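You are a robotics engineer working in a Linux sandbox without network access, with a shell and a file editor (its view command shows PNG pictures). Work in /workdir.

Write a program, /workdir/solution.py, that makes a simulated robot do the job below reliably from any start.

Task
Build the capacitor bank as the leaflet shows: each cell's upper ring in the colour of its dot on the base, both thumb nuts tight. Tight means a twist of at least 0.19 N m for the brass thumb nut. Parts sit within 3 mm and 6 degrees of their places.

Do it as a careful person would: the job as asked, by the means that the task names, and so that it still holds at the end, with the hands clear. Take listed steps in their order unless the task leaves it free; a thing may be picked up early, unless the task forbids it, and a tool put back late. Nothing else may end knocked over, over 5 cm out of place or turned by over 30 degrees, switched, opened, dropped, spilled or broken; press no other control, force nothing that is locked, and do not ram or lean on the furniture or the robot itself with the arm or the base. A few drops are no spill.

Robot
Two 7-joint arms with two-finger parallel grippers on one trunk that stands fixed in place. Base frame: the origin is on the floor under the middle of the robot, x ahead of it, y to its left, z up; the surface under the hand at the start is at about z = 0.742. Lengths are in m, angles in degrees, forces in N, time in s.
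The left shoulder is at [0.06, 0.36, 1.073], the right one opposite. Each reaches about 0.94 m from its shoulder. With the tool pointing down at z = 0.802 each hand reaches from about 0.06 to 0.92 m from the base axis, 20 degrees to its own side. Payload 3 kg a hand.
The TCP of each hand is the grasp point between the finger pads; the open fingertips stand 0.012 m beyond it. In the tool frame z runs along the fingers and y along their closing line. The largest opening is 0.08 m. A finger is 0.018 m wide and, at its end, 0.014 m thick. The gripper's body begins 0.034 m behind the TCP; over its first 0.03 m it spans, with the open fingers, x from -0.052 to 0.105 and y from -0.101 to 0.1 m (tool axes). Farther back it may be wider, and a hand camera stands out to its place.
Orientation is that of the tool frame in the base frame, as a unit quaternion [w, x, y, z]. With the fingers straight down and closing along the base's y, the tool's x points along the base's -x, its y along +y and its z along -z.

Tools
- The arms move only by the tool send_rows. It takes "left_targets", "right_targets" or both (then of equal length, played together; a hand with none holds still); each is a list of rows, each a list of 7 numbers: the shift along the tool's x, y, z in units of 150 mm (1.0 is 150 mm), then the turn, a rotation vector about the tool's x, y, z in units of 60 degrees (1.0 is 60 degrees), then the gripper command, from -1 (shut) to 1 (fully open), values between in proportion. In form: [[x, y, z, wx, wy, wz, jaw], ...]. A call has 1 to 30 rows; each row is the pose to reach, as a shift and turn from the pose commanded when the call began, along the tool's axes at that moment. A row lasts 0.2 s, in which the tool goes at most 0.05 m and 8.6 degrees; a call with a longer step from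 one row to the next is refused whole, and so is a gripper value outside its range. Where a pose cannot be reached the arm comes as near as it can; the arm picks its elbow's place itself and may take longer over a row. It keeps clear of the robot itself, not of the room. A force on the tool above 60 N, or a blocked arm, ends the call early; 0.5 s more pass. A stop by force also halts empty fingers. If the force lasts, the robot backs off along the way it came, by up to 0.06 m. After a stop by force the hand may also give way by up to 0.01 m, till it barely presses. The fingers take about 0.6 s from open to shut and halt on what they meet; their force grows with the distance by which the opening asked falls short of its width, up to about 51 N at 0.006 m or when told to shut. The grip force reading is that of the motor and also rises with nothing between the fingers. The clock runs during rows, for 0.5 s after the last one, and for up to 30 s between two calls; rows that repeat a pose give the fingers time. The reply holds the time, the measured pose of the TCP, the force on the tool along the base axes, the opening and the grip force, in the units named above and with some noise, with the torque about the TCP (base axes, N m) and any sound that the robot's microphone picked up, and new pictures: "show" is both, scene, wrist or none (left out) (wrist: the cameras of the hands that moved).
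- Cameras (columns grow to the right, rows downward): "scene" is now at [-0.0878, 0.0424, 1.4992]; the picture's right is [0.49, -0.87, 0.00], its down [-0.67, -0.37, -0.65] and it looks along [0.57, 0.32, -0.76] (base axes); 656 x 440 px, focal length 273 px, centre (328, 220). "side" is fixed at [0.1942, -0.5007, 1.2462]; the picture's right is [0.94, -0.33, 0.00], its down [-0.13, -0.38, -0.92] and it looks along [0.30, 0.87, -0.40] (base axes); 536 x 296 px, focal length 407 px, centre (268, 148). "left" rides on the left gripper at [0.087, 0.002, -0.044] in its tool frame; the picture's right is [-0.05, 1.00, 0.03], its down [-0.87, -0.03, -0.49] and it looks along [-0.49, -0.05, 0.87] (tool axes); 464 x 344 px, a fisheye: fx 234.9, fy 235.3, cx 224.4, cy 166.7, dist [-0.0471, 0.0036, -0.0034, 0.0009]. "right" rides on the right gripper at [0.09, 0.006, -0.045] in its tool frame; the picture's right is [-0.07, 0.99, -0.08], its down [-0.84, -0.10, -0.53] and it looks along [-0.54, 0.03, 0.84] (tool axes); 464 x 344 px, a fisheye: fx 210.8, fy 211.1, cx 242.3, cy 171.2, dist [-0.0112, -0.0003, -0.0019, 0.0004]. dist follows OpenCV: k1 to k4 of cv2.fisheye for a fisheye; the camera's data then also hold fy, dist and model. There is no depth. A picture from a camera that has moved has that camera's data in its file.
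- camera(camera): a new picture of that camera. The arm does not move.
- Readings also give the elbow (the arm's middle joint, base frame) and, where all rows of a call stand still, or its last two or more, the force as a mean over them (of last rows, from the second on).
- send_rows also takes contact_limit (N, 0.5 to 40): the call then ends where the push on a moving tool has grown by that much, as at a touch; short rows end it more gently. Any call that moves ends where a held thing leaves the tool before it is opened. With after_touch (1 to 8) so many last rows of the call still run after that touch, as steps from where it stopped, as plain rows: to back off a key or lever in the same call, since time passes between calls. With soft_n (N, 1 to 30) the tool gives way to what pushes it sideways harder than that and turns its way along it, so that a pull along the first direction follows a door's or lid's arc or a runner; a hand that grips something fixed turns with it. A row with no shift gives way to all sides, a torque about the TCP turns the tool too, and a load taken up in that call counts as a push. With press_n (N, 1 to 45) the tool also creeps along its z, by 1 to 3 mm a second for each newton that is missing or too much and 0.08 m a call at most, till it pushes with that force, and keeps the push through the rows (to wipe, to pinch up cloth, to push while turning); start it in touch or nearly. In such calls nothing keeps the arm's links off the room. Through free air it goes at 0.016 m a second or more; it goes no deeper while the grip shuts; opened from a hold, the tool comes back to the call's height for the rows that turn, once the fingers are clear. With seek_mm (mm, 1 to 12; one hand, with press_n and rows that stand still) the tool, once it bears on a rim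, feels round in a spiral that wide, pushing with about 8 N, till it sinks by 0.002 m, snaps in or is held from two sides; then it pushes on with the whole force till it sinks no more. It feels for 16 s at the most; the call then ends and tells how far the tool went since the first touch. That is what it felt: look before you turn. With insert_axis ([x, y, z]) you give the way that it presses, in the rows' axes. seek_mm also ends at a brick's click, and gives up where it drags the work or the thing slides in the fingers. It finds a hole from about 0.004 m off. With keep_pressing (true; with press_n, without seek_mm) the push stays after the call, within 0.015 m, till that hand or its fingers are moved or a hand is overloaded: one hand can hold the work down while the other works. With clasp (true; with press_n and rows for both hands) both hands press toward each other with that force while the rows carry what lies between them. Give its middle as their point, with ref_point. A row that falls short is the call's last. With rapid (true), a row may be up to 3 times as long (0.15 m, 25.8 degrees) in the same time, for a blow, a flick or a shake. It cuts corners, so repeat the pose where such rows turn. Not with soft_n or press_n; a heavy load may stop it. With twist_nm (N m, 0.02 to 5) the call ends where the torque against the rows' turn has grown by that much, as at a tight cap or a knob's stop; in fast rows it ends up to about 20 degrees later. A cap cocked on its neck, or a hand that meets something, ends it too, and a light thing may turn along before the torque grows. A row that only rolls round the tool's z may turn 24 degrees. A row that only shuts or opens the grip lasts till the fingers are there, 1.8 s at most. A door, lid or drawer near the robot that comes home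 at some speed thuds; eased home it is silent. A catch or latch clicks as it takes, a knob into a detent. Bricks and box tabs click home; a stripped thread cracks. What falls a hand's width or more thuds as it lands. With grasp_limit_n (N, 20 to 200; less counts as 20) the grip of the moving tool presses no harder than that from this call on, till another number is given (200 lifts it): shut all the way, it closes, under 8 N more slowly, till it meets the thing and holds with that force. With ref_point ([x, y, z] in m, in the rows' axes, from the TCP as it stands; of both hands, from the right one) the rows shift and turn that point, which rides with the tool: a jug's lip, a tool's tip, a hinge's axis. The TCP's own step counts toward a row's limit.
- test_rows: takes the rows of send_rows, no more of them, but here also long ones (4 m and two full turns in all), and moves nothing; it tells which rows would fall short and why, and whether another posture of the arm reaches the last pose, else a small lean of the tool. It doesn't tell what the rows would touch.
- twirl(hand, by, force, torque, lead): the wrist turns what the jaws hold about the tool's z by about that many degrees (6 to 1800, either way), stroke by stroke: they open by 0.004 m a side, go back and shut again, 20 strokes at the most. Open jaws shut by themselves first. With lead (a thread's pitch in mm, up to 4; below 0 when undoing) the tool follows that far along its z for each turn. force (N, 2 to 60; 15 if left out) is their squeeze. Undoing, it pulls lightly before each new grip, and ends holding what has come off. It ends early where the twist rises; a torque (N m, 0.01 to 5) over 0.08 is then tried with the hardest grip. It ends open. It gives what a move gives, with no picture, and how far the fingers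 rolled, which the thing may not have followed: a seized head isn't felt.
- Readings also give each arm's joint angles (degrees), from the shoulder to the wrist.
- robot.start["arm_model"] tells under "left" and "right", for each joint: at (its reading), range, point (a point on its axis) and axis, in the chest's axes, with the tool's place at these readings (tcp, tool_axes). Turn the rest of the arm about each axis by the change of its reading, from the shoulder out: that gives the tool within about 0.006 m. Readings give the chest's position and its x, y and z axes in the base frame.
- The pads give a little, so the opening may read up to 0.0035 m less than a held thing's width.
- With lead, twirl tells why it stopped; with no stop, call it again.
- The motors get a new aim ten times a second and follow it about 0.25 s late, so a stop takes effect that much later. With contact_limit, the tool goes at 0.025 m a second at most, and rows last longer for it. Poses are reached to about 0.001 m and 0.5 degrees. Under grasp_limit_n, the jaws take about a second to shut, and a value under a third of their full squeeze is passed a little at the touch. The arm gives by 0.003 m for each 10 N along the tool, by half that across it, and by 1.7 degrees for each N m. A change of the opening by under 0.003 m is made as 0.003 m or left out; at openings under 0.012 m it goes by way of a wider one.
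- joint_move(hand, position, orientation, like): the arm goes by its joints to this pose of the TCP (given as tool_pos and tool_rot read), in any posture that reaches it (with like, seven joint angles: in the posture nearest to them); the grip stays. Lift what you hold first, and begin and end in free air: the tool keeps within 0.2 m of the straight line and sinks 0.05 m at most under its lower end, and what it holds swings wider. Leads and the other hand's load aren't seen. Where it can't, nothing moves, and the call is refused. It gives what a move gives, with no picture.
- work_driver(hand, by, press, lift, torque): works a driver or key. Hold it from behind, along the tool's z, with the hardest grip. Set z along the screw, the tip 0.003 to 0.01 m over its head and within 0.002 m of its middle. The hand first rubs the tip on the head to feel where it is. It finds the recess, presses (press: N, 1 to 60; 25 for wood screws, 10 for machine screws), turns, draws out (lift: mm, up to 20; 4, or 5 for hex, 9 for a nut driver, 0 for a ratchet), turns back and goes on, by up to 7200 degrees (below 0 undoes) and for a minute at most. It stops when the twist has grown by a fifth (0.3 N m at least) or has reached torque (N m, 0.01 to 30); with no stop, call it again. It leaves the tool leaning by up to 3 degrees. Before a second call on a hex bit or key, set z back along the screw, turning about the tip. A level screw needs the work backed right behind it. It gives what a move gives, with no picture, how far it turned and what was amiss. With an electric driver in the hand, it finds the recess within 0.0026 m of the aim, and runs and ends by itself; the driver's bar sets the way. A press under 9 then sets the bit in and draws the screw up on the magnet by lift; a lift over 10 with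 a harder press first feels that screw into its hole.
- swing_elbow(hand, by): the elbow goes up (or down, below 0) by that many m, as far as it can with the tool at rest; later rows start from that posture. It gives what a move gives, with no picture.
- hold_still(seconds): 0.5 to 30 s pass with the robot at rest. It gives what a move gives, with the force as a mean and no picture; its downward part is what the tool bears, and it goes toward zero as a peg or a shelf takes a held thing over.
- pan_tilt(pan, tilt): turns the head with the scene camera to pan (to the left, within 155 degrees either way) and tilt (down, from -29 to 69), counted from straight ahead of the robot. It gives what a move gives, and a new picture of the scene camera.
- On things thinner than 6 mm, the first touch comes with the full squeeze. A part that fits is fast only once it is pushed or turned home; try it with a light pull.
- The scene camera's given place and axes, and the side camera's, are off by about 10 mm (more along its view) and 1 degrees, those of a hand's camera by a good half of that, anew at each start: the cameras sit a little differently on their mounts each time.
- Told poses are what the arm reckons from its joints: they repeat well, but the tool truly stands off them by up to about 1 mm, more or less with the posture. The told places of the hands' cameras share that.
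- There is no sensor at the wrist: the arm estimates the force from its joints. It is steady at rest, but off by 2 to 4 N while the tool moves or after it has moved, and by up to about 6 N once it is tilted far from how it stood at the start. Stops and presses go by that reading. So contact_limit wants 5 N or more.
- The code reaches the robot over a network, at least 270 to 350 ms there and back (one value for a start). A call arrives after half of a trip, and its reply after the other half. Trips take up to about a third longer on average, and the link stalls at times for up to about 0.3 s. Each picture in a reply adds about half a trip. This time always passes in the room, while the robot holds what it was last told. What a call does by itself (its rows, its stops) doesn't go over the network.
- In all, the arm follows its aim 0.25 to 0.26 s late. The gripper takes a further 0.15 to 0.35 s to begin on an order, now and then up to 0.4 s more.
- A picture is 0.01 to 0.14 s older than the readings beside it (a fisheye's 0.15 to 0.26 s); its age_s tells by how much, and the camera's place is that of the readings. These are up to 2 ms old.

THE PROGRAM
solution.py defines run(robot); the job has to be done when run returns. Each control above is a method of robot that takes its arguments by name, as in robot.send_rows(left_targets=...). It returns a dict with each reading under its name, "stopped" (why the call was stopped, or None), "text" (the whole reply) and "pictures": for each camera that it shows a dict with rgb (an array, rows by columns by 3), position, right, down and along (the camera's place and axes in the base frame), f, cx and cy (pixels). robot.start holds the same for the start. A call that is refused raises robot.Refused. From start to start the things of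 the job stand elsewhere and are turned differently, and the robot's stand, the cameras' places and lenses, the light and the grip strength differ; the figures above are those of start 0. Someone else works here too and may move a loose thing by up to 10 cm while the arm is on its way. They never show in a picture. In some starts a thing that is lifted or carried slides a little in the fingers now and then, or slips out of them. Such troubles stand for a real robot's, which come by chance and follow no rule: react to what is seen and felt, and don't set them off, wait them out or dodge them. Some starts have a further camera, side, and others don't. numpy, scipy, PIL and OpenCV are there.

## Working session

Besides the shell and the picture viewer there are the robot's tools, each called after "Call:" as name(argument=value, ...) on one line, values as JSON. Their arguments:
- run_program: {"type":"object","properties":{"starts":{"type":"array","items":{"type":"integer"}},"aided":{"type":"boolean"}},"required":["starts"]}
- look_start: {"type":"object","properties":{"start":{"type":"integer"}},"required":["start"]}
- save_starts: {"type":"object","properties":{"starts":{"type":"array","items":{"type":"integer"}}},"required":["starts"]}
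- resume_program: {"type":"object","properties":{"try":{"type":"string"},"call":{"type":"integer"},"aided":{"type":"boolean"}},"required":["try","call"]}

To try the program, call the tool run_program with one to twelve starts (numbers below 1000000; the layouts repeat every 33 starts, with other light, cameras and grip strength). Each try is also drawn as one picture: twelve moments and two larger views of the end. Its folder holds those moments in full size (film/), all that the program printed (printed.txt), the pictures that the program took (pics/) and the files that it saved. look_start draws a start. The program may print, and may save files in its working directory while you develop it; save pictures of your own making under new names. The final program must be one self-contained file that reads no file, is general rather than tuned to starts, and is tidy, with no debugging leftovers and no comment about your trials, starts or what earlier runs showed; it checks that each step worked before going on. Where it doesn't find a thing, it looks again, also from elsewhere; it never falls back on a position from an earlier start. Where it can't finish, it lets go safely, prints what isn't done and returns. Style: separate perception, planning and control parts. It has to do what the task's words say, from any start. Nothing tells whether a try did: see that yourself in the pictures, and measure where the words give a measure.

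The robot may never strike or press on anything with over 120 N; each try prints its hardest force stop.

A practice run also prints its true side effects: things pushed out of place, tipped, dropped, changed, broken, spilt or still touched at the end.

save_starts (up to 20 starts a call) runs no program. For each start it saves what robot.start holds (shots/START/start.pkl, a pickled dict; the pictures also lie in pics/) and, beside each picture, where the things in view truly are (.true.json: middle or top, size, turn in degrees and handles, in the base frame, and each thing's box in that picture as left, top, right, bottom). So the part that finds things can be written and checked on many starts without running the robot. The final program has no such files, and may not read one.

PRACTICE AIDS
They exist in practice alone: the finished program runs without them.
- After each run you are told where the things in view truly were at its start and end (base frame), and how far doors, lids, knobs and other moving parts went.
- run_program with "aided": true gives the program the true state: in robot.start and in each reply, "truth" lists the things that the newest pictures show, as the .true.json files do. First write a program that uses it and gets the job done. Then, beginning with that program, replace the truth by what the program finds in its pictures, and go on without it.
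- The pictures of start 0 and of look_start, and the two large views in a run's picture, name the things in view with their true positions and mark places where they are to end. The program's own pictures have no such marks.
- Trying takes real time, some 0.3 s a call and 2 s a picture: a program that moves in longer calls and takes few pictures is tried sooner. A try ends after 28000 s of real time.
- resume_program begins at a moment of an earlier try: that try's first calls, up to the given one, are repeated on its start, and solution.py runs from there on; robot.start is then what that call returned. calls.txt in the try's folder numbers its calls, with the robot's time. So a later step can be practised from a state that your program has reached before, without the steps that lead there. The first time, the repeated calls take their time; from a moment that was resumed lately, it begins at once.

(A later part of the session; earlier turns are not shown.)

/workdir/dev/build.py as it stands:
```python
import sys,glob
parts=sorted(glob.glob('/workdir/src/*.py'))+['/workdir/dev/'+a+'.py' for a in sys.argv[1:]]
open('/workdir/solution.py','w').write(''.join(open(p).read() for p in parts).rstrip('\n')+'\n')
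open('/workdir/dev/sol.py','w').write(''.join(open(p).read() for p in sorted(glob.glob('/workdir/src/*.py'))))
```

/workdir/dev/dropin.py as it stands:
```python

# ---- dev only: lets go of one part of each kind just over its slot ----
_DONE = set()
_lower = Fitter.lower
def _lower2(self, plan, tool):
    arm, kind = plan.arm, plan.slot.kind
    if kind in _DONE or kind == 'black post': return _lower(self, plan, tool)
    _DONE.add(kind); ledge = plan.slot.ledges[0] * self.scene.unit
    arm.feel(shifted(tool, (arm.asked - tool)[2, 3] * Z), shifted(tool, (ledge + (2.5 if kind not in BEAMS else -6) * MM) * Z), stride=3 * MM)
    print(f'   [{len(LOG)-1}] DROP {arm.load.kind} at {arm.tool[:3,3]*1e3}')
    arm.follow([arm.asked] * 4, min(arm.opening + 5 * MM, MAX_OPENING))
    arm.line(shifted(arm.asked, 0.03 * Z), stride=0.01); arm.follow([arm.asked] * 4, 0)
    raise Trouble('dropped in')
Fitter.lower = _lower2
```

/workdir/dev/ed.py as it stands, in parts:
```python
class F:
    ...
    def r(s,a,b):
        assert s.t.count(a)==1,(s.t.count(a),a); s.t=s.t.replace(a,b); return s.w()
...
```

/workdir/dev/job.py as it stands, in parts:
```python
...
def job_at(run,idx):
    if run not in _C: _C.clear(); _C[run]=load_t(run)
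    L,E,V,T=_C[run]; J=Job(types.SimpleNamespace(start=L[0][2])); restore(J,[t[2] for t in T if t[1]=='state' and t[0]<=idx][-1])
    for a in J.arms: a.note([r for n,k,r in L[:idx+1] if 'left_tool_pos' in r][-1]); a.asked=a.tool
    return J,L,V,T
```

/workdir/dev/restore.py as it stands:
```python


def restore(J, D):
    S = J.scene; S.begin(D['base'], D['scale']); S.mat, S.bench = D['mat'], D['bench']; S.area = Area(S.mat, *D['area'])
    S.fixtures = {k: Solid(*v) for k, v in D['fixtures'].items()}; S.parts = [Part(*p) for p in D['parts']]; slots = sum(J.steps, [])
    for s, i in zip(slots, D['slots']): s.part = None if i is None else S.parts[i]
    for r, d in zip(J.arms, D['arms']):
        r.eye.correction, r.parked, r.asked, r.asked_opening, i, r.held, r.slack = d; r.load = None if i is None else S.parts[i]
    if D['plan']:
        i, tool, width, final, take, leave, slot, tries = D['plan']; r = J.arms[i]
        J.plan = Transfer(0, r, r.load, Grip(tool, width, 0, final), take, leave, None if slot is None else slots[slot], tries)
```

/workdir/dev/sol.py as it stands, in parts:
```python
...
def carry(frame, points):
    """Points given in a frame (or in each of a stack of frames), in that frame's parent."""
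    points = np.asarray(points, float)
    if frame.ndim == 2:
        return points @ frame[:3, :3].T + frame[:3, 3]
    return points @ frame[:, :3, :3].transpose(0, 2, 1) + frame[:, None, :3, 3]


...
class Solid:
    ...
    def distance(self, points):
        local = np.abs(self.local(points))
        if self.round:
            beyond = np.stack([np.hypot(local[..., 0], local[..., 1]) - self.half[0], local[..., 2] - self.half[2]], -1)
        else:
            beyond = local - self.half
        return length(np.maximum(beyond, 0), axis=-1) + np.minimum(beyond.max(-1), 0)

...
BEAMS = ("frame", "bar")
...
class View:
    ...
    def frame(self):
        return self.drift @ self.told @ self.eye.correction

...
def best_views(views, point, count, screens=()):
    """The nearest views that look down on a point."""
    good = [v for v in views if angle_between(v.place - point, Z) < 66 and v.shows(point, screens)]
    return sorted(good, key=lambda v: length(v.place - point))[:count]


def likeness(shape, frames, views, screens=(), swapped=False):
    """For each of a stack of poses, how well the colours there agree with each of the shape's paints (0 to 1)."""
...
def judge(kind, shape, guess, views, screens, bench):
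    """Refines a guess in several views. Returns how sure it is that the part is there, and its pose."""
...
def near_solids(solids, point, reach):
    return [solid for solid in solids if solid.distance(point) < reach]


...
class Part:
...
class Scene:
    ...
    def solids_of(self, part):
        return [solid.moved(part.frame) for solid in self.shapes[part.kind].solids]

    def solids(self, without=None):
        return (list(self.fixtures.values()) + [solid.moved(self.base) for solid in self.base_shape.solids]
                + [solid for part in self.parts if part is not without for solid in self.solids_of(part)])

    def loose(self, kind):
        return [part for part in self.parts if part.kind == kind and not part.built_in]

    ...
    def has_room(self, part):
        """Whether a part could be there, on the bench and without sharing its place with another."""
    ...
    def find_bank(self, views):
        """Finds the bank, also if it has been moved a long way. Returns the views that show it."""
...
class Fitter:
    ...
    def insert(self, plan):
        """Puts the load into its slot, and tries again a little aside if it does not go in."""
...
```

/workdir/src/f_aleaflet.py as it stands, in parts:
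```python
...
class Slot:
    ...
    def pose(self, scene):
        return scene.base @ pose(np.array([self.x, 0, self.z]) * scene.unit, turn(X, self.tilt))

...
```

```bash
cd /workdir && cat src/e_find.py
```

```text
# ======================================================================================
# Perception: finding things
# ======================================================================================

# How a part may rest: the tilt of its z and the height of its middle (mm).
STANCES = {"link": [(0, 3)], "frame": [(0, 4.5)], "bar": [(0, 4)], "cell": [(90, 17.5), (0, 39), (180, 39)],
           "nut": [(0, 6.5), (180, 6.5), (90, 13)], **dict.fromkeys(POSTS, [(0, 11), (109, 7.7), (180, 11)])}
LEANS = [(12, 80), (100, 168)]  # the tilts of a part that leans on something
MAIN_PAINT = {"link": "copper", "frame": "dark", "bar": "white", "cell": "blue",
              "red post": "brass", "black post": "brass", "nut": "brass"}
GROUNDS = np.array([0, 14.5, 7, 22]) * MM  # the bench, the base or the board's rails, a flat part, the tray
# How a hand at work may have shifted or turned the loose base.
DRAGS = np.r_[pose(lattice(*[[0, -7 * MM, 7 * MM]] * 2, [0]).reshape(-1, 3)),
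              pose(rotation=turn(Z, [3, -3, -6, -10, -15]))]
# How a part may have slid and swivelled between the pads.
SLIPS = lattice([-6 * MM, 0, 6 * MM], [0], [-4 * MM, 0, 4 * MM, 8 * MM], [0], [-16, -8, 0, 8, 16], [0]).reshape(-1, 6)
SURE = 0.22


@dataclass
class Area:
    """A rectangle on the bench top: ranges of x and y in a level frame."""
    frame: np.ndarray
    x: tuple
    y: tuple

    def grid(self, step, heights=(0.0,)):
        return carry(self.frame, lattice(np.arange(*self.x, step), np.arange(*self.y, step), heights))

    def holds(self, points):
        x, y, _ = np.moveaxis(carry(inverse(self.frame), points), -1, 0)
        return (self.x[0] < x) & (x < self.x[1]) & (self.y[0] < y) & (y < self.y[1])


def best_views(views, point, count, screens=()):
    """The nearest views that look down on a point."""
    good = [v for v in views if angle_between(v.place - point, Z) < 66 and v.shows(point, screens)]
    return sorted(good, key=lambda v: length(v.place - point))[:count]


def likeness(shape, frames, views, screens=(), swapped=False):
    """For each of a stack of poses, how well the colours there agree with each of the shape's paints (0 to 1)."""
    spots, paints = shape.painted_spots
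    if swapped:
        paints = np.array([PAINTS.index({"red": "black", "black": "red"}.get(paint, paint))
                           for paint in PAINTS])[paints]
    points, normals = carry(frames, spots[:, 0]), spots[:, 1] @ frames[:, :3, :3].transpose(0, 2, 1)
    groups, agreed, total = np.equal.outer(paints, np.unique(paints)).astype(float), 0, 1e-6
    for view in views:
        looks, seen = view.paint_at(points, paints)
        facing = np.maximum((unit(view.place - points) * normals).sum(-1), 0)
        weight = facing * (view.shows(points, screens) if screens else seen)
        agreed, total = agreed + (looks * weight) @ groups, total + weight @ groups
    return np.average(np.sqrt(agreed / total), -1, np.minimum(total, 8)) ** 2 if views else np.zeros(len(frames))


def colour_seeds(views, area, paint, solids, count):
    """Places in space that have this paint in the views that show them, the clearest first."""
    points = area.grid(5 * MM, np.array([6, 13, 20, 28, 37, 47, 58, 70, 84, 98, 112]) * MM)
    total, weights, witnesses = 0, 2.0, 0
    for view in views:
        looks, seen = view.paint_at(points, PAINTS.index(paint))
        weight = seen / ((points - view.place) ** 2).sum(-1)
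        total, weights, witnesses = total + looks * weight, weights + weight, witnesses + seen
    score = total / weights * (witnesses > 1)
    likely = score > 0.1
    score[likely] *= np.min([solid.distance(points[likely]) for solid in solids], axis=0) > 3 * MM
    return points[tuple(peaks(ndimage.gaussian_filter(score, (1.4, 1.4, 0.6)), (7, 7, 9), 0.2, count).T)]


def search_colours(shape, seed, tilts, lowest, views):
    """The pose near a seed, in a range of tilts and with its middle not under the lowest, whose colours agree best."""
    rng, reach = np.random.default_rng(1), length(shape.spots[:, 0], axis=1).max()
    spread = np.array([0.25 * reach, 0.25 * reach, 0.2 * reach, 25, 18])
    trials = np.c_[seed + rng.normal(size=(250, 3)) * spread[:3], rng.uniform(0, 360, 250), rng.uniform(*tilts, 250)]
    for _ in range(6):
        trials[:, 2], trials[:, 4] = np.maximum(trials[:, 2], lowest), np.clip(trials[:, 4], *tilts)
        frames = pose(trials[:, :3], turn(Z, trials[:, 3]) @ turn(X, trials[:, 4]))
        scores = likeness(shape, frames, views)
        best, spread = np.argsort(-scores)[:8], spread * 0.65
        trials = np.repeat(trials[best], 8, axis=0) + rng.normal(size=(64, 5)) * spread
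    return scores[best[0]], frames[best[0]]


def guess_by_colour(kind, shape, views, area, solids, may_lean):
    stances = [((tilt, tilt), area.frame[2, 3] + height * shape.unit) for tilt, height in STANCES[kind]]
    stances += [(tilts, min(lowest for _, lowest in stances)) for tilts in LEANS if may_lean]
    guesses = []
    for seed in colour_seeds(views, area, MAIN_PAINT[kind], solids, 14):
        near = best_views(views, seed, 4, solids)
        found = [search_colours(shape, seed, tilts, lowest, near) for tilts, lowest in stances]
        guesses += [guess for score, guess in found if score > max(0.2, 0.6 * max(other for other, _ in found))]
    return guesses


def guess_by_outline(shape, paint, views, area, ground, yaws, count, step=2 * MM):
    """Level poses, standing so high over the bench, in which the edges and the paint of a flat top show best."""
    rim, face = shape.top
    points = area.grid(step, [ground + face[0, 2] - shape.spots[:, 0, 2].min()])[:, :, 0]
    edges, painted, weights = 0, 0, 2.0
    for view in views:
        colours, (looks, seen) = np.log(view.colours(points) + 10), view.paint_at(points, PAINTS.index(paint))
        slope = cv2.Sobel(colours, -1, 0, 1) + 1j * cv2.Sobel(colours, -1, 1, 0)
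        weight = seen / ((points - view.place) ** 2).sum(-1)
        edges = edges + weight * (slope ** 2).sum(-1) / ((abs(slope) ** 2).sum(-1) + 0.6)
        painted, weights = painted + weight * looks, weights + weight
    size = [fft.next_fast_len(n + 40) for n in edges.shape]
    edges, painted = (fft.fft2((image / weights).astype(np.complex64), size) for image in (edges, painted))

    def mean_under(spectrum, offsets, values):
        stencil = np.zeros_like(spectrum)
        np.add.at(stencil, tuple((np.rint(offsets[:, :2] / step).astype(int) % size).T), values)
        return fft.ifft2(spectrum * fft.fft2(stencil).conj()).real[:len(points), :points.shape[1]] / len(offsets)

    rotations = turn(Z, yaws)
    scores = [mean_under(edges, rim[:, 0] @ rotation.T, -(rim[:, 1] @ rotation.T @ [1, 1j, 0]) ** 2)
              * np.sqrt(abs(mean_under(painted, face @ rotation.T, 1)) + 0.03) for rotation in rotations]
    best = np.argmax(scores, 0)
    return [pose(points[i, j] - face[0, 2] * Z, area.frame[:3, :3] @ rotations[best[i, j]])
            for i, j in peaks(np.max(scores, 0), 7, 0.06, count)]


def settled(kind, shape, frame, bench):
    """The pose set exactly into its stance, and onto the bench, where it is nearly so."""
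    axis = frame[:3, 2]
    for tilt, height in STANCES[kind]:
        if abs(angle_between(axis, Z) - tilt) < (1.5 if kind in BEAMS else 5):
            frame = pose(frame[:3, 3], turn(unit(np.cross(Z, axis)), tilt - angle_between(axis, Z)) @ frame[:3, :3])
            leeway = 2.5 * (height < 30)  # none for a standing cell: in the tray it stands only a little higher
            if frame[2, 3] < bench + (height + leeway) * shape.unit:
                frame[2, 3] = bench + height * shape.unit
    return frame


def sureness_of(shape, frame, support, views, screens, least_agreement=0.0):
    """From edges and colours; nil if the colours would agree better with red and black swapped."""
    screens = list(screens) + [solid.moved(frame) for solid in shape.solids]
    agreed, swapped = (likeness(shape, frame[None], views, screens, swap)[0] for swap in (False, True))
    return support ** 2 * np.sqrt(max(agreed, least_agreement)) * (agreed > swapped - 1e-6)


def judge(kind, shape, guess, views, screens, bench):
    """Refines a guess in several views. Returns how sure it is that the part is there, and its pose."""
    frame, _ = fit(shape, guess, views, LEVEL * [1, 1, 8, 1, 1, 1], (6, 4, 3, 2) if kind == "cell" else (3, 2), screens)
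    frame, support = fit(shape, settled(kind, shape, frame, bench), views, LEVEL, (2, 2), screens)
    if 0.3 < support < 0.8:
        tilted, more = fit(shape, frame, views, FREE, (4, 3, 3, 2, 2), screens)
        if more > support + (0.22 if kind == "link" else 0.1):
            frame, support = tilted, more - 0.05
    if kind == "cell" and not sureness_of(shape, frame, support, views, screens):
        frame = frame @ pose(rotation=turn(X, 180))
    return sureness_of(shape, frame, support, views, screens), settled(kind, shape, frame, bench)


def near_solids(solids, point, reach):
    return [solid for solid in solids if solid.distance(point) < reach]


def find_parts(kind, shape, views, area, solids, hints, thorough):
    """Candidates (sureness, pose) for parts of a kind; unless thorough, only as such parts are laid out."""
    guesses, found = list(hints), []
    if kind != "cell":
        yaws = np.arange(-90, 90, 1.5 if kind in BEAMS else 6) if kind in PLATES else [0]
        for ground in GROUNDS if thorough else GROUNDS[:2 if kind == "link" else 1]:
            guesses += guess_by_outline(shape, MAIN_PAINT[kind], views, area, ground, yaws, 4 + COUNTS[kind])
    if kind == "cell" or (thorough and kind not in BEAMS):
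        guesses += guess_by_colour(kind, shape, views, area, solids, thorough)
    for guess in guesses:
        screens = near_solids(solids, guess[:3, 3], 0.1 + max(SIZES[kind]) * MM / 2)
        near = best_views(views, guess[:3, 3], 5, screens)
        if len(near) > 1 and likeness(shape, guess[None], near)[0] > 0.15:
            found.append(judge(kind, shape, guess, near, screens, area.frame[2, 3]))
    return found


def find_plate(shape, views, area, yaws):
    """The pose of a large dark plate that lies on the bench, or None."""
    guesses = guess_by_outline(shape, "dark", views, area, 0, yaws, 4, 3 * MM)
    fits = [fit(shape, guess, views, LEVEL, (6, 4, 3, 2)) for guess in guesses]
    frame, support = max(fits, key=lambda result: result[1], default=(None, 0))
    return frame if support > 0.35 else None


def print_agreement(views, frame, x_range, y_range):
    """How well the views agree on fine detail, for each point of a grid on the x-y plane of a frame."""
    total, squares, count = 0, 1e-3, 0
    for view in views:
        points, colours = level_map(view, frame, x_range, y_range, 4 * MM)
        grey = np.log(colours.mean(-1) + 10)
        seen = view.paint_at(points, 0)[1]
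        detail = np.clip(cv2.GaussianBlur(grey, (0, 0), 0.8) - cv2.GaussianBlur(grey, (0, 0), 3), -0.1, 0.1) * seen
        total, squares, count = total + detail, squares + detail ** 2, count + seen
    return (total ** 2 - squares) / (count * (count - 1) + 2)


def find_leaflet(views, mat):
    """The leaflet on its stand behind the mat, as a solid, or None: the plane in which the views agree on its print."""
    def plane(values):
        return mat @ pose(values[0] * Y, turn(Z, values[1]) @ turn(X, LEAFLET_LEAN))

    def agreement(values):
        return print_agreement(views, plane(values), (-0.26, 0.24), (0.02, 0.24)).mean()

    best = max(lattice(np.arange(0.08, 0.3, 0.012), np.arange(-20, 21, 5)).reshape(-1, 2), key=agreement)
    for share in (0.5, 0.3, 0.15):
        best = max(best + share * lattice([-0.012, 0, 0.012], [-5, 0, 5]).reshape(-1, 2), key=agreement)
    columns = print_agreement(views, plane(best), (-0.4, 0.4), (0.02, 0.2)).mean(1)
    printed, _ = ndimage.label(ndimage.binary_closing(columns > 0.45 * np.percentile(columns, 80), np.ones(9)))
    span = -0.4 + 4 * MM * np.flatnonzero(printed == np.argmax(np.bincount(printed, printed > 0)))
    half_width = np.ptp(span) / 2 + 6 * MM
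    if not 0.17 < half_width < 0.28:
        return None
    return Solid(plane(best) @ pose([span.mean(), 0.72 * half_width, -0.08]), (half_width, 0.72 * half_width, 0.08))


# ======================================================================================
# Perception: what is known of the bench
# ======================================================================================

@dataclass(eq=False)
class Part:
    kind: str
    frame: np.ndarray
    built_in: bool = False


class Scene:
    """The base, the fixtures round it, and the parts where they were last seen."""

    def __init__(self, base, scale):
        self.begin(base, scale)

    def begin(self, base, scale):
        """Knows of nothing but the base, and is wary of where the fixtures may be."""
        self.base, self.scale, self.unit = base, scale, scale * MM
        self.shapes, self.base_shape = kit_shapes(scale), base_shape(scale)
        self.mat = base @ pose(-BASE_HEIGHT * self.unit * Z)
        self.bench = self.mat[2, 3]
        self.area = Area(self.mat, (-0.55, 0.55), (-0.35, 0.3))
        self.parts, self.hints = [], []  # hints: places into which a part may have dropped
        self.fixtures = {"bench": self.block((-1, -0.35, -0.05), (1.5, 1, 0)),
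                         "wall": self.block((-1, -1, -1), (-0.3, 1, 2)),
                         "tray": self.block((-0.4, -0.2, 0), (-0.17, 0.2, 0.09)),
                         "instruments": self.block((0.38, -0.05, 0), (1.5, 1, 0.15)),
                         "leaflet": Solid(self.mat @ pose(0.06 * Y, turn(X, LEAFLET_LEAN)) @ pose(-0.2 * Z),
                                          (0.35, 0.38, 0.2))}

    def block(self, low, high):
        return Solid(self.mat @ pose(np.add(low, high) / 2), np.subtract(high, low) / 2)

    def around(self, point, reach):
        x, y, _ = carry(inverse(self.mat), point)
        return Area(self.mat, (x - reach, x + reach), (y - reach, y + reach))

    def solids_of(self, part):
        return [solid.moved(part.frame) for solid in self.shapes[part.kind].solids]

    def solids(self, without=None):
        return (list(self.fixtures.values()) + [solid.moved(self.base) for solid in self.base_shape.solids]
                + [solid for part in self.parts if part is not without for solid in self.solids_of(part)])

    def loose(self, kind):
        return [part for part in self.parts if part.kind == kind and not part.built_in]

    def is_on_bank(self, part):
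        return (abs(carry(inverse(self.base), part.frame[:3, 3])[:2]) < self.base_shape.solids[0].half[:2]).all()

    def missing(self):
        return [kind for kind, count in COUNTS.items() if sum(part.kind == kind for part in self.parts) < count]

    def find_fixtures(self, views, views_of_base):
        """Replaces the first wary guesses of the fixtures by what the views show. Tells whether all were found."""
        mat = find_plate(mat_shape(), views, self.area, np.arange(-30, 30, 0.5))
        if mat is None:
            return False
        self.mat = pose([*mat[:2, 3], self.bench], turn(Z, heading(mat[:3, 0])))
        self.area = Area(self.mat, (-0.45, 0.52), (-0.23, 0.42))
        self.fixtures.update({name: self.block(*corners) for name, corners in FURNITURE.items()})
        leaflet = find_leaflet(views + views_of_base, self.mat)
        self.fixtures["leaflet"] = leaflet or self.fixtures["leaflet"]
        return self.find_tray(views, self.area) and leaflet is not None

    def find_tray(self, views, area):
        shape = tray_shape(self.scale)
        tray = find_plate(shape, views, area, np.arange(0, 180, 2))
        if tray is not None:
            self.fixtures["tray"] = shape.solids[0].moved(tray)
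        return tray is not None

    def tray_places(self):
        """The poses of cells that stand in the tray's holes, either way up."""
        tray, height = self.fixtures["tray"], self.bench + CELL_IN_TRAY * self.unit
        return [pose([*carry(tray.frame, [x, y, 0])[:2], height], turn(X, tilt))
                for x, y, _ in tray.holes for tilt in (0, 180)]

    def add_board(self):
        """The links' board lies under their row."""
        links = np.array([part.frame[:3, 3] for part in self.parts if part.kind == "link"])
        links = links[links[:, 2] > self.bench + 8 * MM]
        if len(links) > 1:
            along = np.linalg.svd(links - links.mean(0))[2][0]
            middle = links.mean(0) - (3 * self.unit + 0.0125) * Z
            self.fixtures["board"] = Solid(pose(middle, turn(Z, heading(along))), (0.135, 0.02, 0.01))
            self.fixtures["board's foot"] = Solid(pose(middle - 5 * MM * Z, turn(Z, heading(along))),
                                                  (0.14, 0.05, 0.01))

    def find_missing(self, views, area, thorough=False):
        """Adds the parts that are not known yet and show in the area. Returns the places of the doubtful candidates."""
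        doubts = []
        for group in (["frame", "bar"], ["cell"], ["link"], ["nut", "red post", "black post"]):
            found = []
            for kind in [kind for kind in group if kind in self.missing()]:
                hints = [hint.frame for hint in self.hints if hint.kind == kind] + self.tray_places() * (kind == "cell")
                candidates = find_parts(kind, self.shapes[kind], views, area, self.solids(), hints, thorough)
                found += [(sureness, Part(kind, frame)) for sureness, frame in candidates]
            for sureness, part in sorted(found, key=lambda candidate: -candidate[0]):
                if sureness > SURE / 2 and part.kind in self.missing() and self.has_room(part):
                    if sureness > SURE:
                        self.parts.append(part)
                    if sureness < 2 * SURE:
                        doubts.append(part.frame[:3, 3])
        return doubts

    def has_room(self, part):
        """Whether a part could be there, on the bench and without sharing its place with another."""
        for other in self.parts:
            rise = other.frame[2, 3] - part.frame[2, 3]
            if other is not part and abs(rise) < 0.025 and (other.kind == part.kind or other.kind not in BEAMS):
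                inside = carry(part.frame, 0.6 * self.shapes[part.kind].spots[:, 0]) + rise * Z
                if np.mean(np.min([solid.distance(inside) for solid in self.solids_of(other)], 0) < 0) > 0.25:
                    return False
        return self.fixtures["bench"].distance(np.r_[part.frame[:2, 3], self.bench - 0.01]) < 0

    def screens(self, frame, without=None, reach=0.3):
        return near_solids(self.solids(without), frame[:3, 3], reach)

    def see_part(self, part, guess, views, spread, reaches):
        """How sure it is that the part is near a guess, and its pose there."""
        shape, screens = self.shapes[part.kind], self.screens(guess, part)
        frame, support = fit(shape, guess, views, spread, reaches, screens)
        shiny = part.kind in ("link", "nut")  # glare can bleach their colours
        sureness = sureness_of(shape, frame, support, views, screens, least_agreement=0.2 * shiny)
        trace("see", part.kind, shape, guess, frame, views, screens, support, sureness)
        return sureness, frame

    def see_best(self, part, guesses, *how):
        return max((self.see_part(part, guess, *how) for guess in guesses), key=first)

    def see_resting(self, part, views):
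        """The pose of a part near where it was last seen, or None if the last view doesn't show it there.

        Only views from two places tell its height.
        """
        frame, turns = part.frame, part.kind in PLATES or abs(part.frame[2, 2]) < 0.9
        spread = np.array([5 * MM, 5 * MM, 0.1 * MM, 0.05, 0.05, 5 if turns else 0.01])
        views = [view for view in views if not self.fixtures["leaflet"].hides(view.place, frame[:3, 3])] or views
        if len(views) > 1:
            ray = views[0].place - frame[:3, 3]
            guesses = [shifted(frame, rise * MM * ray / ray[2]) for rise in (0, -3, 3, -6, 6)]
            _, frame = self.see_best(part, guesses, views, spread * [1, 1, 10, 1, 1, 1], FINE)
            frame = settled(part.kind, self.shapes[part.kind], frame, self.bench)
        fits = [self.see_part(part, frame, views[-1:], spread, reaches) for reaches in (FINE, COARSE)]
        sureness, frame = max(fits, key=first)
        return frame if sureness > 0.6 * SURE else None

    def see_placed(self, part, place, views):
        """The pose of a part near its place, or None. It is taken to sit flat, unless the views speak against that."""
        flat_sureness, flat = self.see_part(part, place, views, SEATED, FINE)
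        free_sureness, free = self.see_best(part, [part.frame, shifted(place, 4 * MM * Z)], views, FREE, FINE)
        if max(flat_sureness, free_sureness) < 0.8 * SURE:
            return None
        return flat if flat_sureness > 0.72 * free_sureness else free

    def see_nut(self, nut, seat, view):
        """The pose of a nut on the rod over its seat, or None."""
        guesses = [shifted(seat, rise * MM * Z) for rise in (0, 2, 4, 6)]
        sureness, frame = self.see_best(nut, guesses, [view], UPRIGHT, (3, 2, 2))
        return frame if sureness > SURE else None

    def bank(self):
        """The base with all that is built on it, as one shape."""
        shape = Shape(quorum=150).join(self.base_shape, np.eye(4))
        for part in self.parts:
            if part.built_in:
                shape.join(self.shapes[part.kind], inverse(self.base) @ part.frame)
        return shape

    def loose_solids(self):
        return [solid for part in self.parts if not part.built_in for solid in self.solids_of(part)]

    def should_show_bank(self, view):
        edges, _ = self.bank().facing(carry(inverse(self.base), view.place))
        return view.shows(carry(self.base, edges[:, 0]), self.loose_solids()).sum() > 250

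    def see_bank(self, views):
        """Brings the bank to where the views show it, and the views into line with it. Returns those that show it."""
        bank, screens, seen = self.bank(), self.loose_solids(), []
        for view in views:
            hand = pose(view.tool[:3, 3])
            guesses = hand @ DRAGS @ inverse(hand) @ self.base
            frame, support = best_fit(bank, guesses, [view], DRIFT, COARSE, screens, hand, enough=0.55)
            trace("base", "base", bank, self.base, frame, [view], screens, support, 0)
            if support > (0.35 if is_near(frame, self.base, 3 * MM) else 0.5):
                seen.append((view, frame))
        if seen:
            self.move_base(np.mean([frame for _, frame in seen], axis=0))
        for view, frame in seen:
            view.drift = self.base @ inverse(frame) @ view.drift
        return [view for view, _ in seen]

    def find_bank(self, views):
        """Finds the bank, also if it has been moved a long way. Returns the views that show it."""
        found = filter(None, (find_base(view, self.base, 0.28) for view in views))
        guesses = [self.base] + [frame for frame, scale in found if abs(scale / self.scale - 1) < 0.03]
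        frame, support = best_fit(self.bank(), guesses, views, LEVEL, COARSE, self.loose_solids(), enough=0.7)
        trace("note", "bank", (frame - self.base)[:3, 3] * 1e3, f"{support:.2f}", len(guesses))
        if support > 0.45:
            self.move_base(frame)
        return self.see_bank(views)

    def move_base(self, frame):
        """The base can only slide on the bench; it takes along what is built on it."""
        frame = pose([*frame[:2, 3], self.base[2, 3]], turn(Z, heading(frame[:3, 0])))
        for part in self.parts:
            if part.built_in:
                part.frame = frame @ inverse(self.base) @ part.frame
        self.base = frame

    def see_held(self, part, held, slack, view):
        """The pose of a part in the tool's frame, or None.

        It is taken to lie as it did, unless the view speaks against that. Between the pads it can only slide
        and swivel, and twist by the slack of a grip that is askew.
        """
        if part.kind in POSTS:  # too little of a post shows past the fingers
            return held
        shape, tool, screens = self.shapes[part.kind], view.tool, self.screens(view.tool, part, 0.12)
        frame, support = fit(shape, tool @ held, [view], GRIPPED, (3, 2, 2), screens, tool)
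        trace("kept", part.kind, shape, tool @ held, frame, [view], screens, support, 0)
        if support < 0.78:
            spread = np.array([3 * MM, (0.3 + 0.1 * slack) * MM, 3 * MM, 0.3 + slack, 6, 0.3 + slack])
            guesses = np.array([nudged(tool @ held, slip, tool) for slip in SLIPS])
            guesses = [tool @ held, *guesses[np.argsort(-likeness(shape, guesses, [view]))[:12 * (support < 0.55)]]]
            reaches = (20, 14, *COARSE) if slack > 3 else COARSE
            slid, more = best_fit(shape, guesses, [view], spread, reaches, screens, tool, enough=0.7)
            if more > support + 0.1:
                frame, support = slid, more
        trace("held", part.kind, shape, tool @ held, frame, [view], screens, support, 0)
        return inverse(tool) @ frame if support > 0.45 else None

    def review(self, views, area):
        """Forgets the loose parts that these views should show and don't, and finds what is missing in the area.

        Returns the places that deserve a nearer look.
        """
        self.find_bank(views)
        if area.holds(self.fixtures["tray"].frame[:3, 3]):
            self.find_tray(views, self.around(self.fixtures["tray"].frame[:3, 3], 0.24))
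        for part in [part for part in self.parts if not part.built_in and area.holds(part.frame[:3, 3])]:
            screens = self.screens(part.frame, part)
            near = best_views(views, part.frame[:3, 3], 4, screens)
            if len(near) > 1:
                sureness, part.frame = judge(part.kind, self.shapes[part.kind], part.frame, near, screens, self.bench)
                if sureness < SURE:
                    self.parts.remove(part)
        return self.find_missing(views, area, thorough=True)


def trace(*args):
    pass
```

```bash
cd /workdir && cat src/d_fit.py; cat dev/refind.py | head -40; cat dev/job.py; cat dev/lost.py | head -30; awk '/\[447\] DROP/,/\[487\]/' runs/031_start138/out.txt | cut -c1-150 | head -40
```

```text
# ======================================================================================
# Perception: fitting a shape to the edges in pictures
# ======================================================================================

@dataclass
class Match:
    """A shape's edge samples in one view, with the nearest edges of the picture."""
    points: np.ndarray
    across: np.ndarray
    found: np.ndarray
    trust: np.ndarray
    outline: np.ndarray


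def match_edges(view, shape, into_camera, reach, screens):
    """Looks for the picture's edges up to reach pixels beside those of the shape."""
    edges, outline = shape.facing(inverse(into_camera)[:3, 3])
    seen = view.shows(carry(view.frame @ into_camera, edges[:, 0]), screens)
    edges, outline = edges[seen], outline[seen]
    if len(edges) < 5:
        return None
    pixels = view.eye.project(carry(into_camera, edges[:, 0]))
    along = unit(view.eye.project(carry(into_camera, edges[:, 0] + 0.1 * MM * edges[:, 1])) - pixels)
    across, offsets = along @ [[0, 1], [-1, 0]], np.arange(-reach - 1, reach + 1.1, 0.5)
    lines = pixels[:, None] + offsets[:, None] * across[:, None]
    beside = [sample(view.light, lines + side * along[:, None], cv2.INTER_LANCZOS4) for side in (-0.8, 0.8)]
    light, askew = np.mean(beside, 0), length(beside[1] - beside[0], axis=-1)[:, 2:-2] / 1.6
    slope, colours = length(light[:, 2:] - light[:, :-2], axis=-1), np.maximum(light, 0) ** (1 / GAMMA)
    before, here, after = slope[:, :-2], slope[:, 1:-1], slope[:, 2:]
    offsets = offsets[2:-2] + 0.25 * (after - before) / np.maximum(2 * here - before - after, 1e-6)
    contrast = length(colours[:, 3:-1] - colours[:, 1:-3], axis=-1) / (3 + 0.035 * colours[:, 2:-2].mean(-1))
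    contrast *= ((here >= before) & (here > after)) * ramp(askew / (here + 1e-6), 0.9, 0.4)
    best = np.arange(len(edges)), np.argmax(contrast / (1.5 + contrast) / (1 + 2 * (offsets / reach) ** 2), axis=1)
    found = (pixels * across).sum(1) + np.clip(offsets[best], -reach - 1, reach + 1)
    return Match(edges[:, 0], across, found, contrast[best] ** 3 / (1 + contrast[best] ** 3), outline)


def align(shape, views, into_cameras, spread, reaches, screens=()):
    """Finds the values for which the shape's edges fall on those of the pictures.

    into_cameras maps values to the shape's pose in each camera; the values are expected within about
    spread of zero. Returns them, their covariance, and the share of the outline that is borne out.
    """
    values, covariance, support = np.zeros(len(spread)), np.diag(spread ** 2), 0.0
    for reach in reaches:
        matches = [match_edges(view, shape, frame, reach, screens) for view, frame in zip(views, into_cameras(values))]
        if not any(matches):
            return values, covariance, 0.0

        def misses(trial):
            return np.concatenate([(view.eye.project(carry(frame, match.points)) * match.across).sum(1) - match.found
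                                   for view, frame, match in zip(views, into_cameras(trial), matches) if match])

        trust = np.concatenate([match.trust for match in matches if match])
        worth = np.concatenate([np.where(match.outline, 1.0, 0.6) for match in matches if match])
        miss = left = misses(values)
        slopes = np.stack([misses(values + step) - miss for step in np.diag(spread) * 1e-3], 1) * 1e3
        for tolerance in (0.6, 0.4, 0.3, 0.25, 0.25):
            weighted = slopes.T * (2 * trust * worth / (1 + (left / (tolerance * reach)) ** 2) ** 1.5)
            doubt = inverse(weighted @ slopes + np.eye(len(spread)))
            step = -doubt @ (weighted @ miss + values / spread)
            left = miss + slopes @ step
        values, covariance = values + step * spread, doubt * np.outer(spread, spread)
        support = worth @ (trust / (1 + (left / 1.1) ** 6)) / max(worth.sum(), shape.quorum)
    return values, covariance, support


def nudged(frame, values, pivot):
    """The frame, shifted along and turned about the axes of a pivot frame by six values."""
    return pivot @ pose(values[:3], turn(values[3:6], 1)) @ inverse(pivot) @ frame


COARSE, FINE = (9, 7, 5, 4, 3, 2, 2), (4, 3, 2, 2)
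LEVEL = np.array([5 * MM, 5 * MM, 0.3 * MM, 0.05, 0.05, 5])
FREE = np.array([5 * MM, 5 * MM, 3 * MM, 5, 5, 5])
SEATED = np.array([MM, MM, 0.03 * MM, 0.02, 0.02, 1])
UPRIGHT = np.array([0.1 * MM, 0.1 * MM, 2 * MM, 0.2, 0.2, 0.01])
GRIPPED = np.array([0.08 * MM, 0.2 * MM, 0.08 * MM, 0.2, 0.3, 0.2])
DRIFT = np.array([2 * MM, 2 * MM, 0.5 * MM, 0.05, 0.05, 1.6])


def fit(shape, guess, views, spread=LEVEL, reaches=FINE, screens=(), pivot=None):
    """The shape's pose near a guess, and how well the pictures bear it out (0 to 1)."""
    pivot = pose(guess[:3, 3]) if pivot is None else pivot
    cameras = inverse(np.array([view.frame for view in views]))
    values, _, support = align(shape, views, lambda v: cameras @ nudged(guess, v, pivot), spread, reaches, screens)
    return nudged(guess, values, pivot), support


def best_fit(shape, guesses, *how, enough):
    """Fits from one guess after another till one is borne out well enough. Returns the best pose and its support."""
    best = guesses[0], 0.0
    for guess in guesses:
        best = max(best, fit(shape, guess, *how), key=itemgetter(1))
        if best[1] > enough:
            break
    return best


"""refind.py run : for each drop, the candidates of the review that followed"""
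import sys; sys.path.insert(0,'/workdir/dev')
from job import *
import re,time
NAME={'cell':'blue','link':'copper','red post':'red','black post':'black','nut':'nut','bar':'bar','frame':'frame'}
run=sys.argv[1]
for m in re.finditer(r'\[(\d+)\] DROP (.*) at \[(.*)\]',open(f'/workdir/runs/{run}/out.txt').read()):
    i,kind=int(m[1]),m[2]
    if kind.split()[-1] not in sys.argv[2:]: continue
    J,L,V,T=job_at(run,i); S=J.scene; end=min([t[0] for t in T if t[1]=='state' and t[0]>i]+[len(L)]); pl=[t for t in T if t[1]=='plan' and t[0]<i][-1]
    S.parts.remove(min(S.loose(kind),key=lambda p:length((p.frame-pl[3])[:3,3]))); P=np.array(m[3].split(),float)*MM
    if run[-2:]=='79' and 'post' in kind: i,end=529,541
    ks=[k for k in V if i<k<=end and L[k-1][2].get(L[k][1]['camera']+'_grip_width',0)>.07][:4]; views=[V[k] for k in ks]; S.find_bank(views)
    tr=[t for k in ks for t in L[k][2]['truth'] if NAME[kind] in t['name'] and min([length(p.frame[:3,3]-t['centre']) for p in S.parts if p.kind==kind]+[1])>.008]
    c=np.array(tr[-1]['centre']) if tr else P; out=f"{run} {i} {kind} true tilt {tr and tr[-1]['tilt']} z {(c[2]-S.bench)*1e3:.0f}"
    for th in (0,1):
        t=time.time(); F=sorted(find_parts(kind,S.shapes[kind],views,S.around(P,.22),S.solids(),[],th),key=lambda x:-x[0]); F=[(s,f) for s,f in F if S.has_room(Part(kind,f))]
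        out+=' | '+' '.join('%.2f@%.0fmm/%.0f'%(s,length(f[:3,3]-c)*1e3,angle_between(f[:3,2],Z)) for s,f in F[:1+3*th])+' %.0fs'%(time.time()-t)
    print(out,flush=True)
"""job_at(run, idx): a Job with the state last saved at or before that call, and the arms as they stood at idx"""
from show import *
import types
exec(open('/workdir/dev/restore.py').read())
_C={}
def job_at(run,idx):
    if run not in _C: _C.clear(); _C[run]=load_t(run)
    L,E,V,T=_C[run]; J=Job(types.SimpleNamespace(start=L[0][2])); restore(J,[t[2] for t in T if t[1]=='state' and t[0]<=idx][-1])
    for a in J.arms: a.note([r for n,k,r in L[:idx+1] if 'left_tool_pos' in r][-1]); a.asked=a.tool
    return J,L,V,T
"""lost.py run name from to [n]: where a thing truly was, and crops of it"""
import sys; sys.path.insert(0,'/workdir/dev')
from job import *
ims=[]
for spec in sys.argv[1:]:
    run,name,a,b=spec.split(','); J,L,V,T=job_at(run,int(a)); last=None; C=[]; S=J.scene
    known=[p.frame[:3,3] for p in S.parts if p.kind=='cell']
    for i in range(int(a),min(int(b),len(L))):
        for t in L[i][2].get('truth') or []:
            if name in t['name'] and not(name=='blue' and min(length(k-t['centre']) for k in known)<.01):
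                s=(t['centre'],t['yaw'],t['tilt'])
                if s!=last: print(run,i,s,carry(inverse(S.base),t['centre']).round(3)); last=s
    for i in range(int(a),int(b)):
        if last and i in V and V[i].shows(np.array(last[0])): C.append((length(V[i].place-last[0]),i))
    for d,i in sorted(C)[:4]:
        c=V[i].project(np.array(last[0])); im=cv2.getRectSubPix(V[i].rgb.clip(0,255).astype(np.uint8),(100,80),tuple(map(float,c)))[...,::-1]; im=cv2.resize(im,None,fx=3,fy=3,interpolation=cv2.INTER_CUBIC); cv2.putText(im,'%d %.2f'%(i,d),(4,16),0,.55,(0,255,255),2); ims.append(im)
    del J,L,V,T
sheet(ims,4)
   [447] DROP bar at [650.9 385.7 865.2]
trouble: dropped in
   [463] bank [-0.1 -0.  -0.5] 0.46 3
      [463] ~base base d [0.4 0.  0. ] r [-0.   0.   0.2] sup 0.33 0.00
      [463] ~base base d [0.4 0.8 0.4] r [0. 0. 0.] sup 0.45 0.00
      [463] ~base base d [-0.1 -0.  -0.3] r [-0.  -0.   0.1] sup 0.51 0.00
      [463] ~base base d [-0.9  0.1  0.2] r [0. 0. 0.] sup 0.60 0.00
   [475] bank [-0.2 -0.1 -0.2] 0.44 5
      [475] ~base base d [-0.2 -0.2  0.1] r [ 0. -0.  0.] sup 0.52 0.00
      [475] ~base base d [-0.1  0.4  0.4] r [-0.  0. -0.] sup 0.37 0.00
      [475] ~base base d [ 0.7 -2.5  1.1] r [0.1 0.  0. ] sup 0.33 0.00
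      [475] ~base base d [-1.1  0.3  0.3] r [-0. -0.  0.] sup 0.54 0.00
   [487] bank [ 0.3 -0.3 -0.3] 0.46 3
```

```bash
cd /workdir && export OMP_NUM_THREADS=1 OPENBLAS_NUM_THREADS=1 && cat > dev/tbar.py <<'EOF'
import sys; sys.path.insert(0,'/workdir/dev')
from job import *
J,L,V,T=job_at('031_start138',440); S=J.scene
S.parts.remove(S.loose('bar')[0])
slot=[s for st in J.steps for s in st if s.kind=='bar'][0]
views=[V[k] for k in V if 450<k<=463]; print(len(views))
S.find_bank(views)
g=slot.pose(S); sh=S.shapes['bar']; solids=S.solids()
print(g[:3,3],[t['centre'] for t in L[463][2]['truth'] if 'bar' in t['name']])
screens=near_solids(solids,g[:3,3],.25); near=best_views(views,g[:3,3],5,screens); print(len(near),likeness(sh,g[None],near))
s,f=judge('bar',sh,g,near,screens,S.bench); print(s,(f-g)[:3,3]*1e3,S.has_room(Part('bar',f)))
for other in S.parts:
    rise=other.frame[2,3]-f[2,3]
    inside = carry(f, 0.6 * sh.spots[:, 0]) + rise * Z
    print(other.kind,round(rise,3),np.mean(np.min([solid.distance(inside) for solid in S.solids_of(other)], 0) < 0))
EOF
python3 dev/tbar.py; cat src/f_aleaflet.py
```

```text
4
[0.6445 0.4059 0.8432] [[0.644, 0.405, 0.843]]
4 [0.8284]
0.6745217199301311 [-0.7433 -1.0194  0.0829] False
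cell -0.044 0.042134831460674156
cell -0.044 0.17696629213483145
cell -0.044 0.16292134831460675
cell -0.044 0.042134831460674156
cell -0.044 0.1601123595505618
link -0.007 0.33707865168539325
link -0.08 0.3539325842696629
link -0.08 0.20786516853932585
link -0.08 0.22191011235955055
nut -0.091 0.0
nut -0.091 0.0
black post 0.001 0.0
frame -0.063 1.0
cell -0.044 0.17415730337078653
link -0.007 0.31179775280898875
red post 0.001 0.0
# ======================================================================================
# Planning: the leaflet
# ======================================================================================

@dataclass(eq=False)
class Slot:
    """A part's place in the bank (mm, in the base's frame)."""
    name: str
    kind: str
    x: float
    z: float
    ledges: tuple  # how far over its place the part meets things that it may catch on, from the top down
    guides: dict = field(default_factory=dict)  # the slots whose parts it has to fit, and how closely it follows each
    tilt: float = 0
    play: float = 2.4  # how far over its place the part may be seen to rest
    short: float = 0  # how far short of its place to aim: a sinking arm runs outward a little
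    part: Part = None

    def pose(self, scene):
        return scene.base @ pose(np.array([self.x, 0, self.z]) * scene.unit, turn(X, self.tilt))

    def seat(self, scene):
        """Where a nut is once it has been turned down."""
        return shifted(self.pose(scene), -NUT_RUN * scene.unit * Z)

    def aim(self, scene):
        """Its pose, moved to suit where its guides really are."""
        shift, skew = -self.short * MM * Y, 0.0
        for guide, share in self.guides.items():
            local, lever = inverse(scene.base) @ guide.part.frame, (self.x - guide.x) * scene.unit
            shift += share * np.array([local[0, 3] - guide.x * scene.unit, local[1, 3], 0])
            if guide.kind in PLATES:
                shift += share * lever * local[1, 0] / local[0, 0] * Y
            elif lever:
                skew -= share * np.degrees(local[1, 3] / lever)
        return shifted(self.pose(scene), scene.base[:3, :3] @ shift) @ pose(rotation=turn(Z, skew))

    def miss(self, scene, frame):
        """How far a pose is from the slot: across, in height at its worse end, and in degrees."""
        local = inverse(self.pose(scene)) @ frame
        skew = 90 - abs(90 - angle_between(local[:3, 0], X)) if self.kind in PLATES else 0
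        height = frame[2, 3] - self.pose(scene)[2, 3] + length(frame[2, :2] * SIZES[self.kind][:2]) * scene.unit / 2
        return length(local[:2, 3]), height, max(skew, angle_between(local[:3, 2], Z))

    def fits(self, scene, part, leeway=1):
        limits = leeway * np.array([2.7 * MM, self.play * MM, 5])
        return part.kind == self.kind and (np.abs(self.miss(scene, part.frame)) < limits).all()


def kinds_of(slots):
    return list(dict.fromkeys(slot.kind for slot in slots))


def leaflet_steps():
    """The leaflet's steps in their order; within a step the order is free."""
    low_links = [Slot(f"lower link {k + 1}", "link", x, 3, (POCKET_HEIGHT,), short=0.45) for k, x in enumerate(POCKETS)]
    frame = Slot("cell frame", "frame", 0, SPACER_HEIGHT + 4.5, (ROD_HEIGHT - SPACER_HEIGHT,))
    cells = [Slot(f"cell {k + 1}", "cell", x, 40, (17, 5), {frame: 0.6}, 180 * (k % 2)) for k, x in enumerate(SEATS)]
    top_links = [Slot(f"upper link {k + 1}", "link", PITCH * (2 * k - 1), 77, (5,),
                      dict.fromkeys(cells[2 * k + 1:2 * k + 3], 0.4)) for k in range(2)]
    posts = [Slot(kind, kind, cell.x, 85, (5,), {cell: 0.6})
             for kind, cell in (("red post", cells[0]), ("black post", cells[5]))]
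    bar = Slot("clamp bar", "bar", 0, 84, (ROD_HEIGHT - 80,), dict.fromkeys(posts, 0.15))
    nuts = [Slot(f"{end} thumb nut", "nut", x, 94.5 + NUT_RUN, (ROD_HEIGHT - 88 - NUT_RUN,), play=4.2)
            for end, x in zip(("left", "right"), RODS)]
    return [low_links, [frame], cells, top_links, posts, [bar], nuts]
```

```bash
cd /workdir && python3 - <<'EOF'
import sys; sys.path.insert(0,'dev')
from ed import F
f=F('e_find')
f.r('''            if other is not part and abs(rise) < 0.025 and (other.kind == part.kind or other.kind not in BEAMS):
''','''            may_stack = other.kind != part.kind and (other.kind in BEAMS or part.kind in BEAMS)
            if other is not part and abs(rise) < 0.025 and not may_stack:
''')
EOF
grep -n "may_stack" src/e_find.py; cat dev/ed.py; wc -l runs/031_start138/calls.txt; sed -n '1,3p;430,434p;615,620p' runs/031_start138/calls.txt; tail -2 runs/031_start138/calls.txt
```

```text
328:            may_stack = other.kind != part.kind and (other.kind in BEAMS or part.kind in BEAMS)
329:            if other is not part and abs(rise) < 0.025 and not may_stack:
class F:
    def __init__(s,name): s.p='/workdir/src/'+name+'.py'; s.t=open(s.p).read()
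    def r(s,a,b):
        assert s.t.count(a)==1,(s.t.count(a),a); s.t=s.t.replace(a,b); return s.w()
    def cut(s,a,b,new):
        i=s.t.index(a); j=s.t.index(b,i+1) if b else len(s.t); s.t=s.t[:i]+new+s.t[j:]; return s.w()
    def w(s): open(s.p,'w').write(s.t); return s
932 runs/031_start138/calls.txt
1 3.3 s joint_move
2 5.5 s joint_move
3 6.5 s send_rows
430 1097.9 s camera
431 1101.0 s joint_move
432 1101.3 s camera
433 1107.7 s send_rows
434 1108.0 s camera
615 1480.9 s send_rows
616 1481.2 s camera
617 1485.9 s joint_move
618 1487.9 s send_rows
619 1488.2 s camera
620 1494.2 s send_rows
931 2487.4 s camera
932 2501.1 s joint_move
```

```bash
cd /workdir && python3 dev/resume.py 031_start138 432 1100 dropin
```

```text
(no output)
```

Call:
resume_program(try="031_start138", call=616, aided=true)

```text
start 138: the program ran to its end; ended at 2177 s after 388 calls; force stops 0; side effects: none; picture: runs/032_start138/film.png
truly, at the start (base frame, m): blue cell middle [0.476, 0.75, 0.762], turned -64.0 degrees; blue cell middle [0.534, 0.608, 0.788], turned -25.0 degrees; blue cell middle [0.592, 0.69, 0.788], turned 168.0 degrees; blue cell middle [0.44, 0.625, 0.762], turned 5.0 degrees; blue cell middle [0.59, 0.793, 0.762], turned 104.0 degrees; blue cell middle [0.675, 0.635, 0.788], turned 161.0 degrees; copper link middle [0.553, 0.083, 0.763], turned -81.0 degrees; copper link middle [0.6, 0.098, 0.763], turned 94.0 degrees; copper link middle [0.653, 0.108, 0.763], turned -81.0 degrees; copper link middle [0.698, 0.126, 0.763], turned 80.0 degrees; copper link middle [0.741, 0.141, 0.763], turned -98.0 degrees; cell frame middle [0.536, 0.384, 0.75], turned -71.0 degrees; clamp bar middle [0.462, 0.275, 0.749], turned -80.0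 degrees; red terminal post middle [0.855, 0.016, 0.756], turned -59.0 degrees; black terminal post middle [0.633, -0.004, 0.756], turned -162.0 degrees; brass thumb nut middle [0.54, 0.001, 0.752], turned -145.0 degrees
truly, at the end (base frame, m): blue cell middle [0.647, 0.34, 0.799], turned 83.0 degrees; blue cell middle [0.657, 0.299, 0.799], turned -14.0 degrees; blue cell middle [0.637, 0.381, 0.799], turned -69.0 degrees; blue cell middle [0.627, 0.421, 0.799], turned -125.0 degrees; blue cell middle [0.608, 0.501, 0.799], turned -134.0 degrees; blue cell middle [0.618, 0.461, 0.799], turned -27.0 degrees; copper link middle [0.643, 0.361, 0.836], turned 104.0 degrees; copper link middle [0.632, 0.401, 0.762], turned 104.0 degrees; copper link middle [0.652, 0.319, 0.762], turned -76.0 degrees; copper link middle [0.613, 0.481, 0.762], turned -76.0 degrees; copper link middle [0.622, 0.441, 0.835], turned -77.0 degrees; cell frame middle [0.632, 0.401, 0.78], turned -76.0 degrees; clamp bar middle [0.631, 0.4, 0.842], turned -76.0 degrees; red terminal post middle [0.607, 0.502, 0.843], turned 163.0 degrees; black terminal post middle [0.657, 0.299, 0.844], turned 2.0 degrees; brass thumb nut middle [0.599, 0.538, 0.852], turned 48.0 degrees
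the bank is built
cpu 99.6
```

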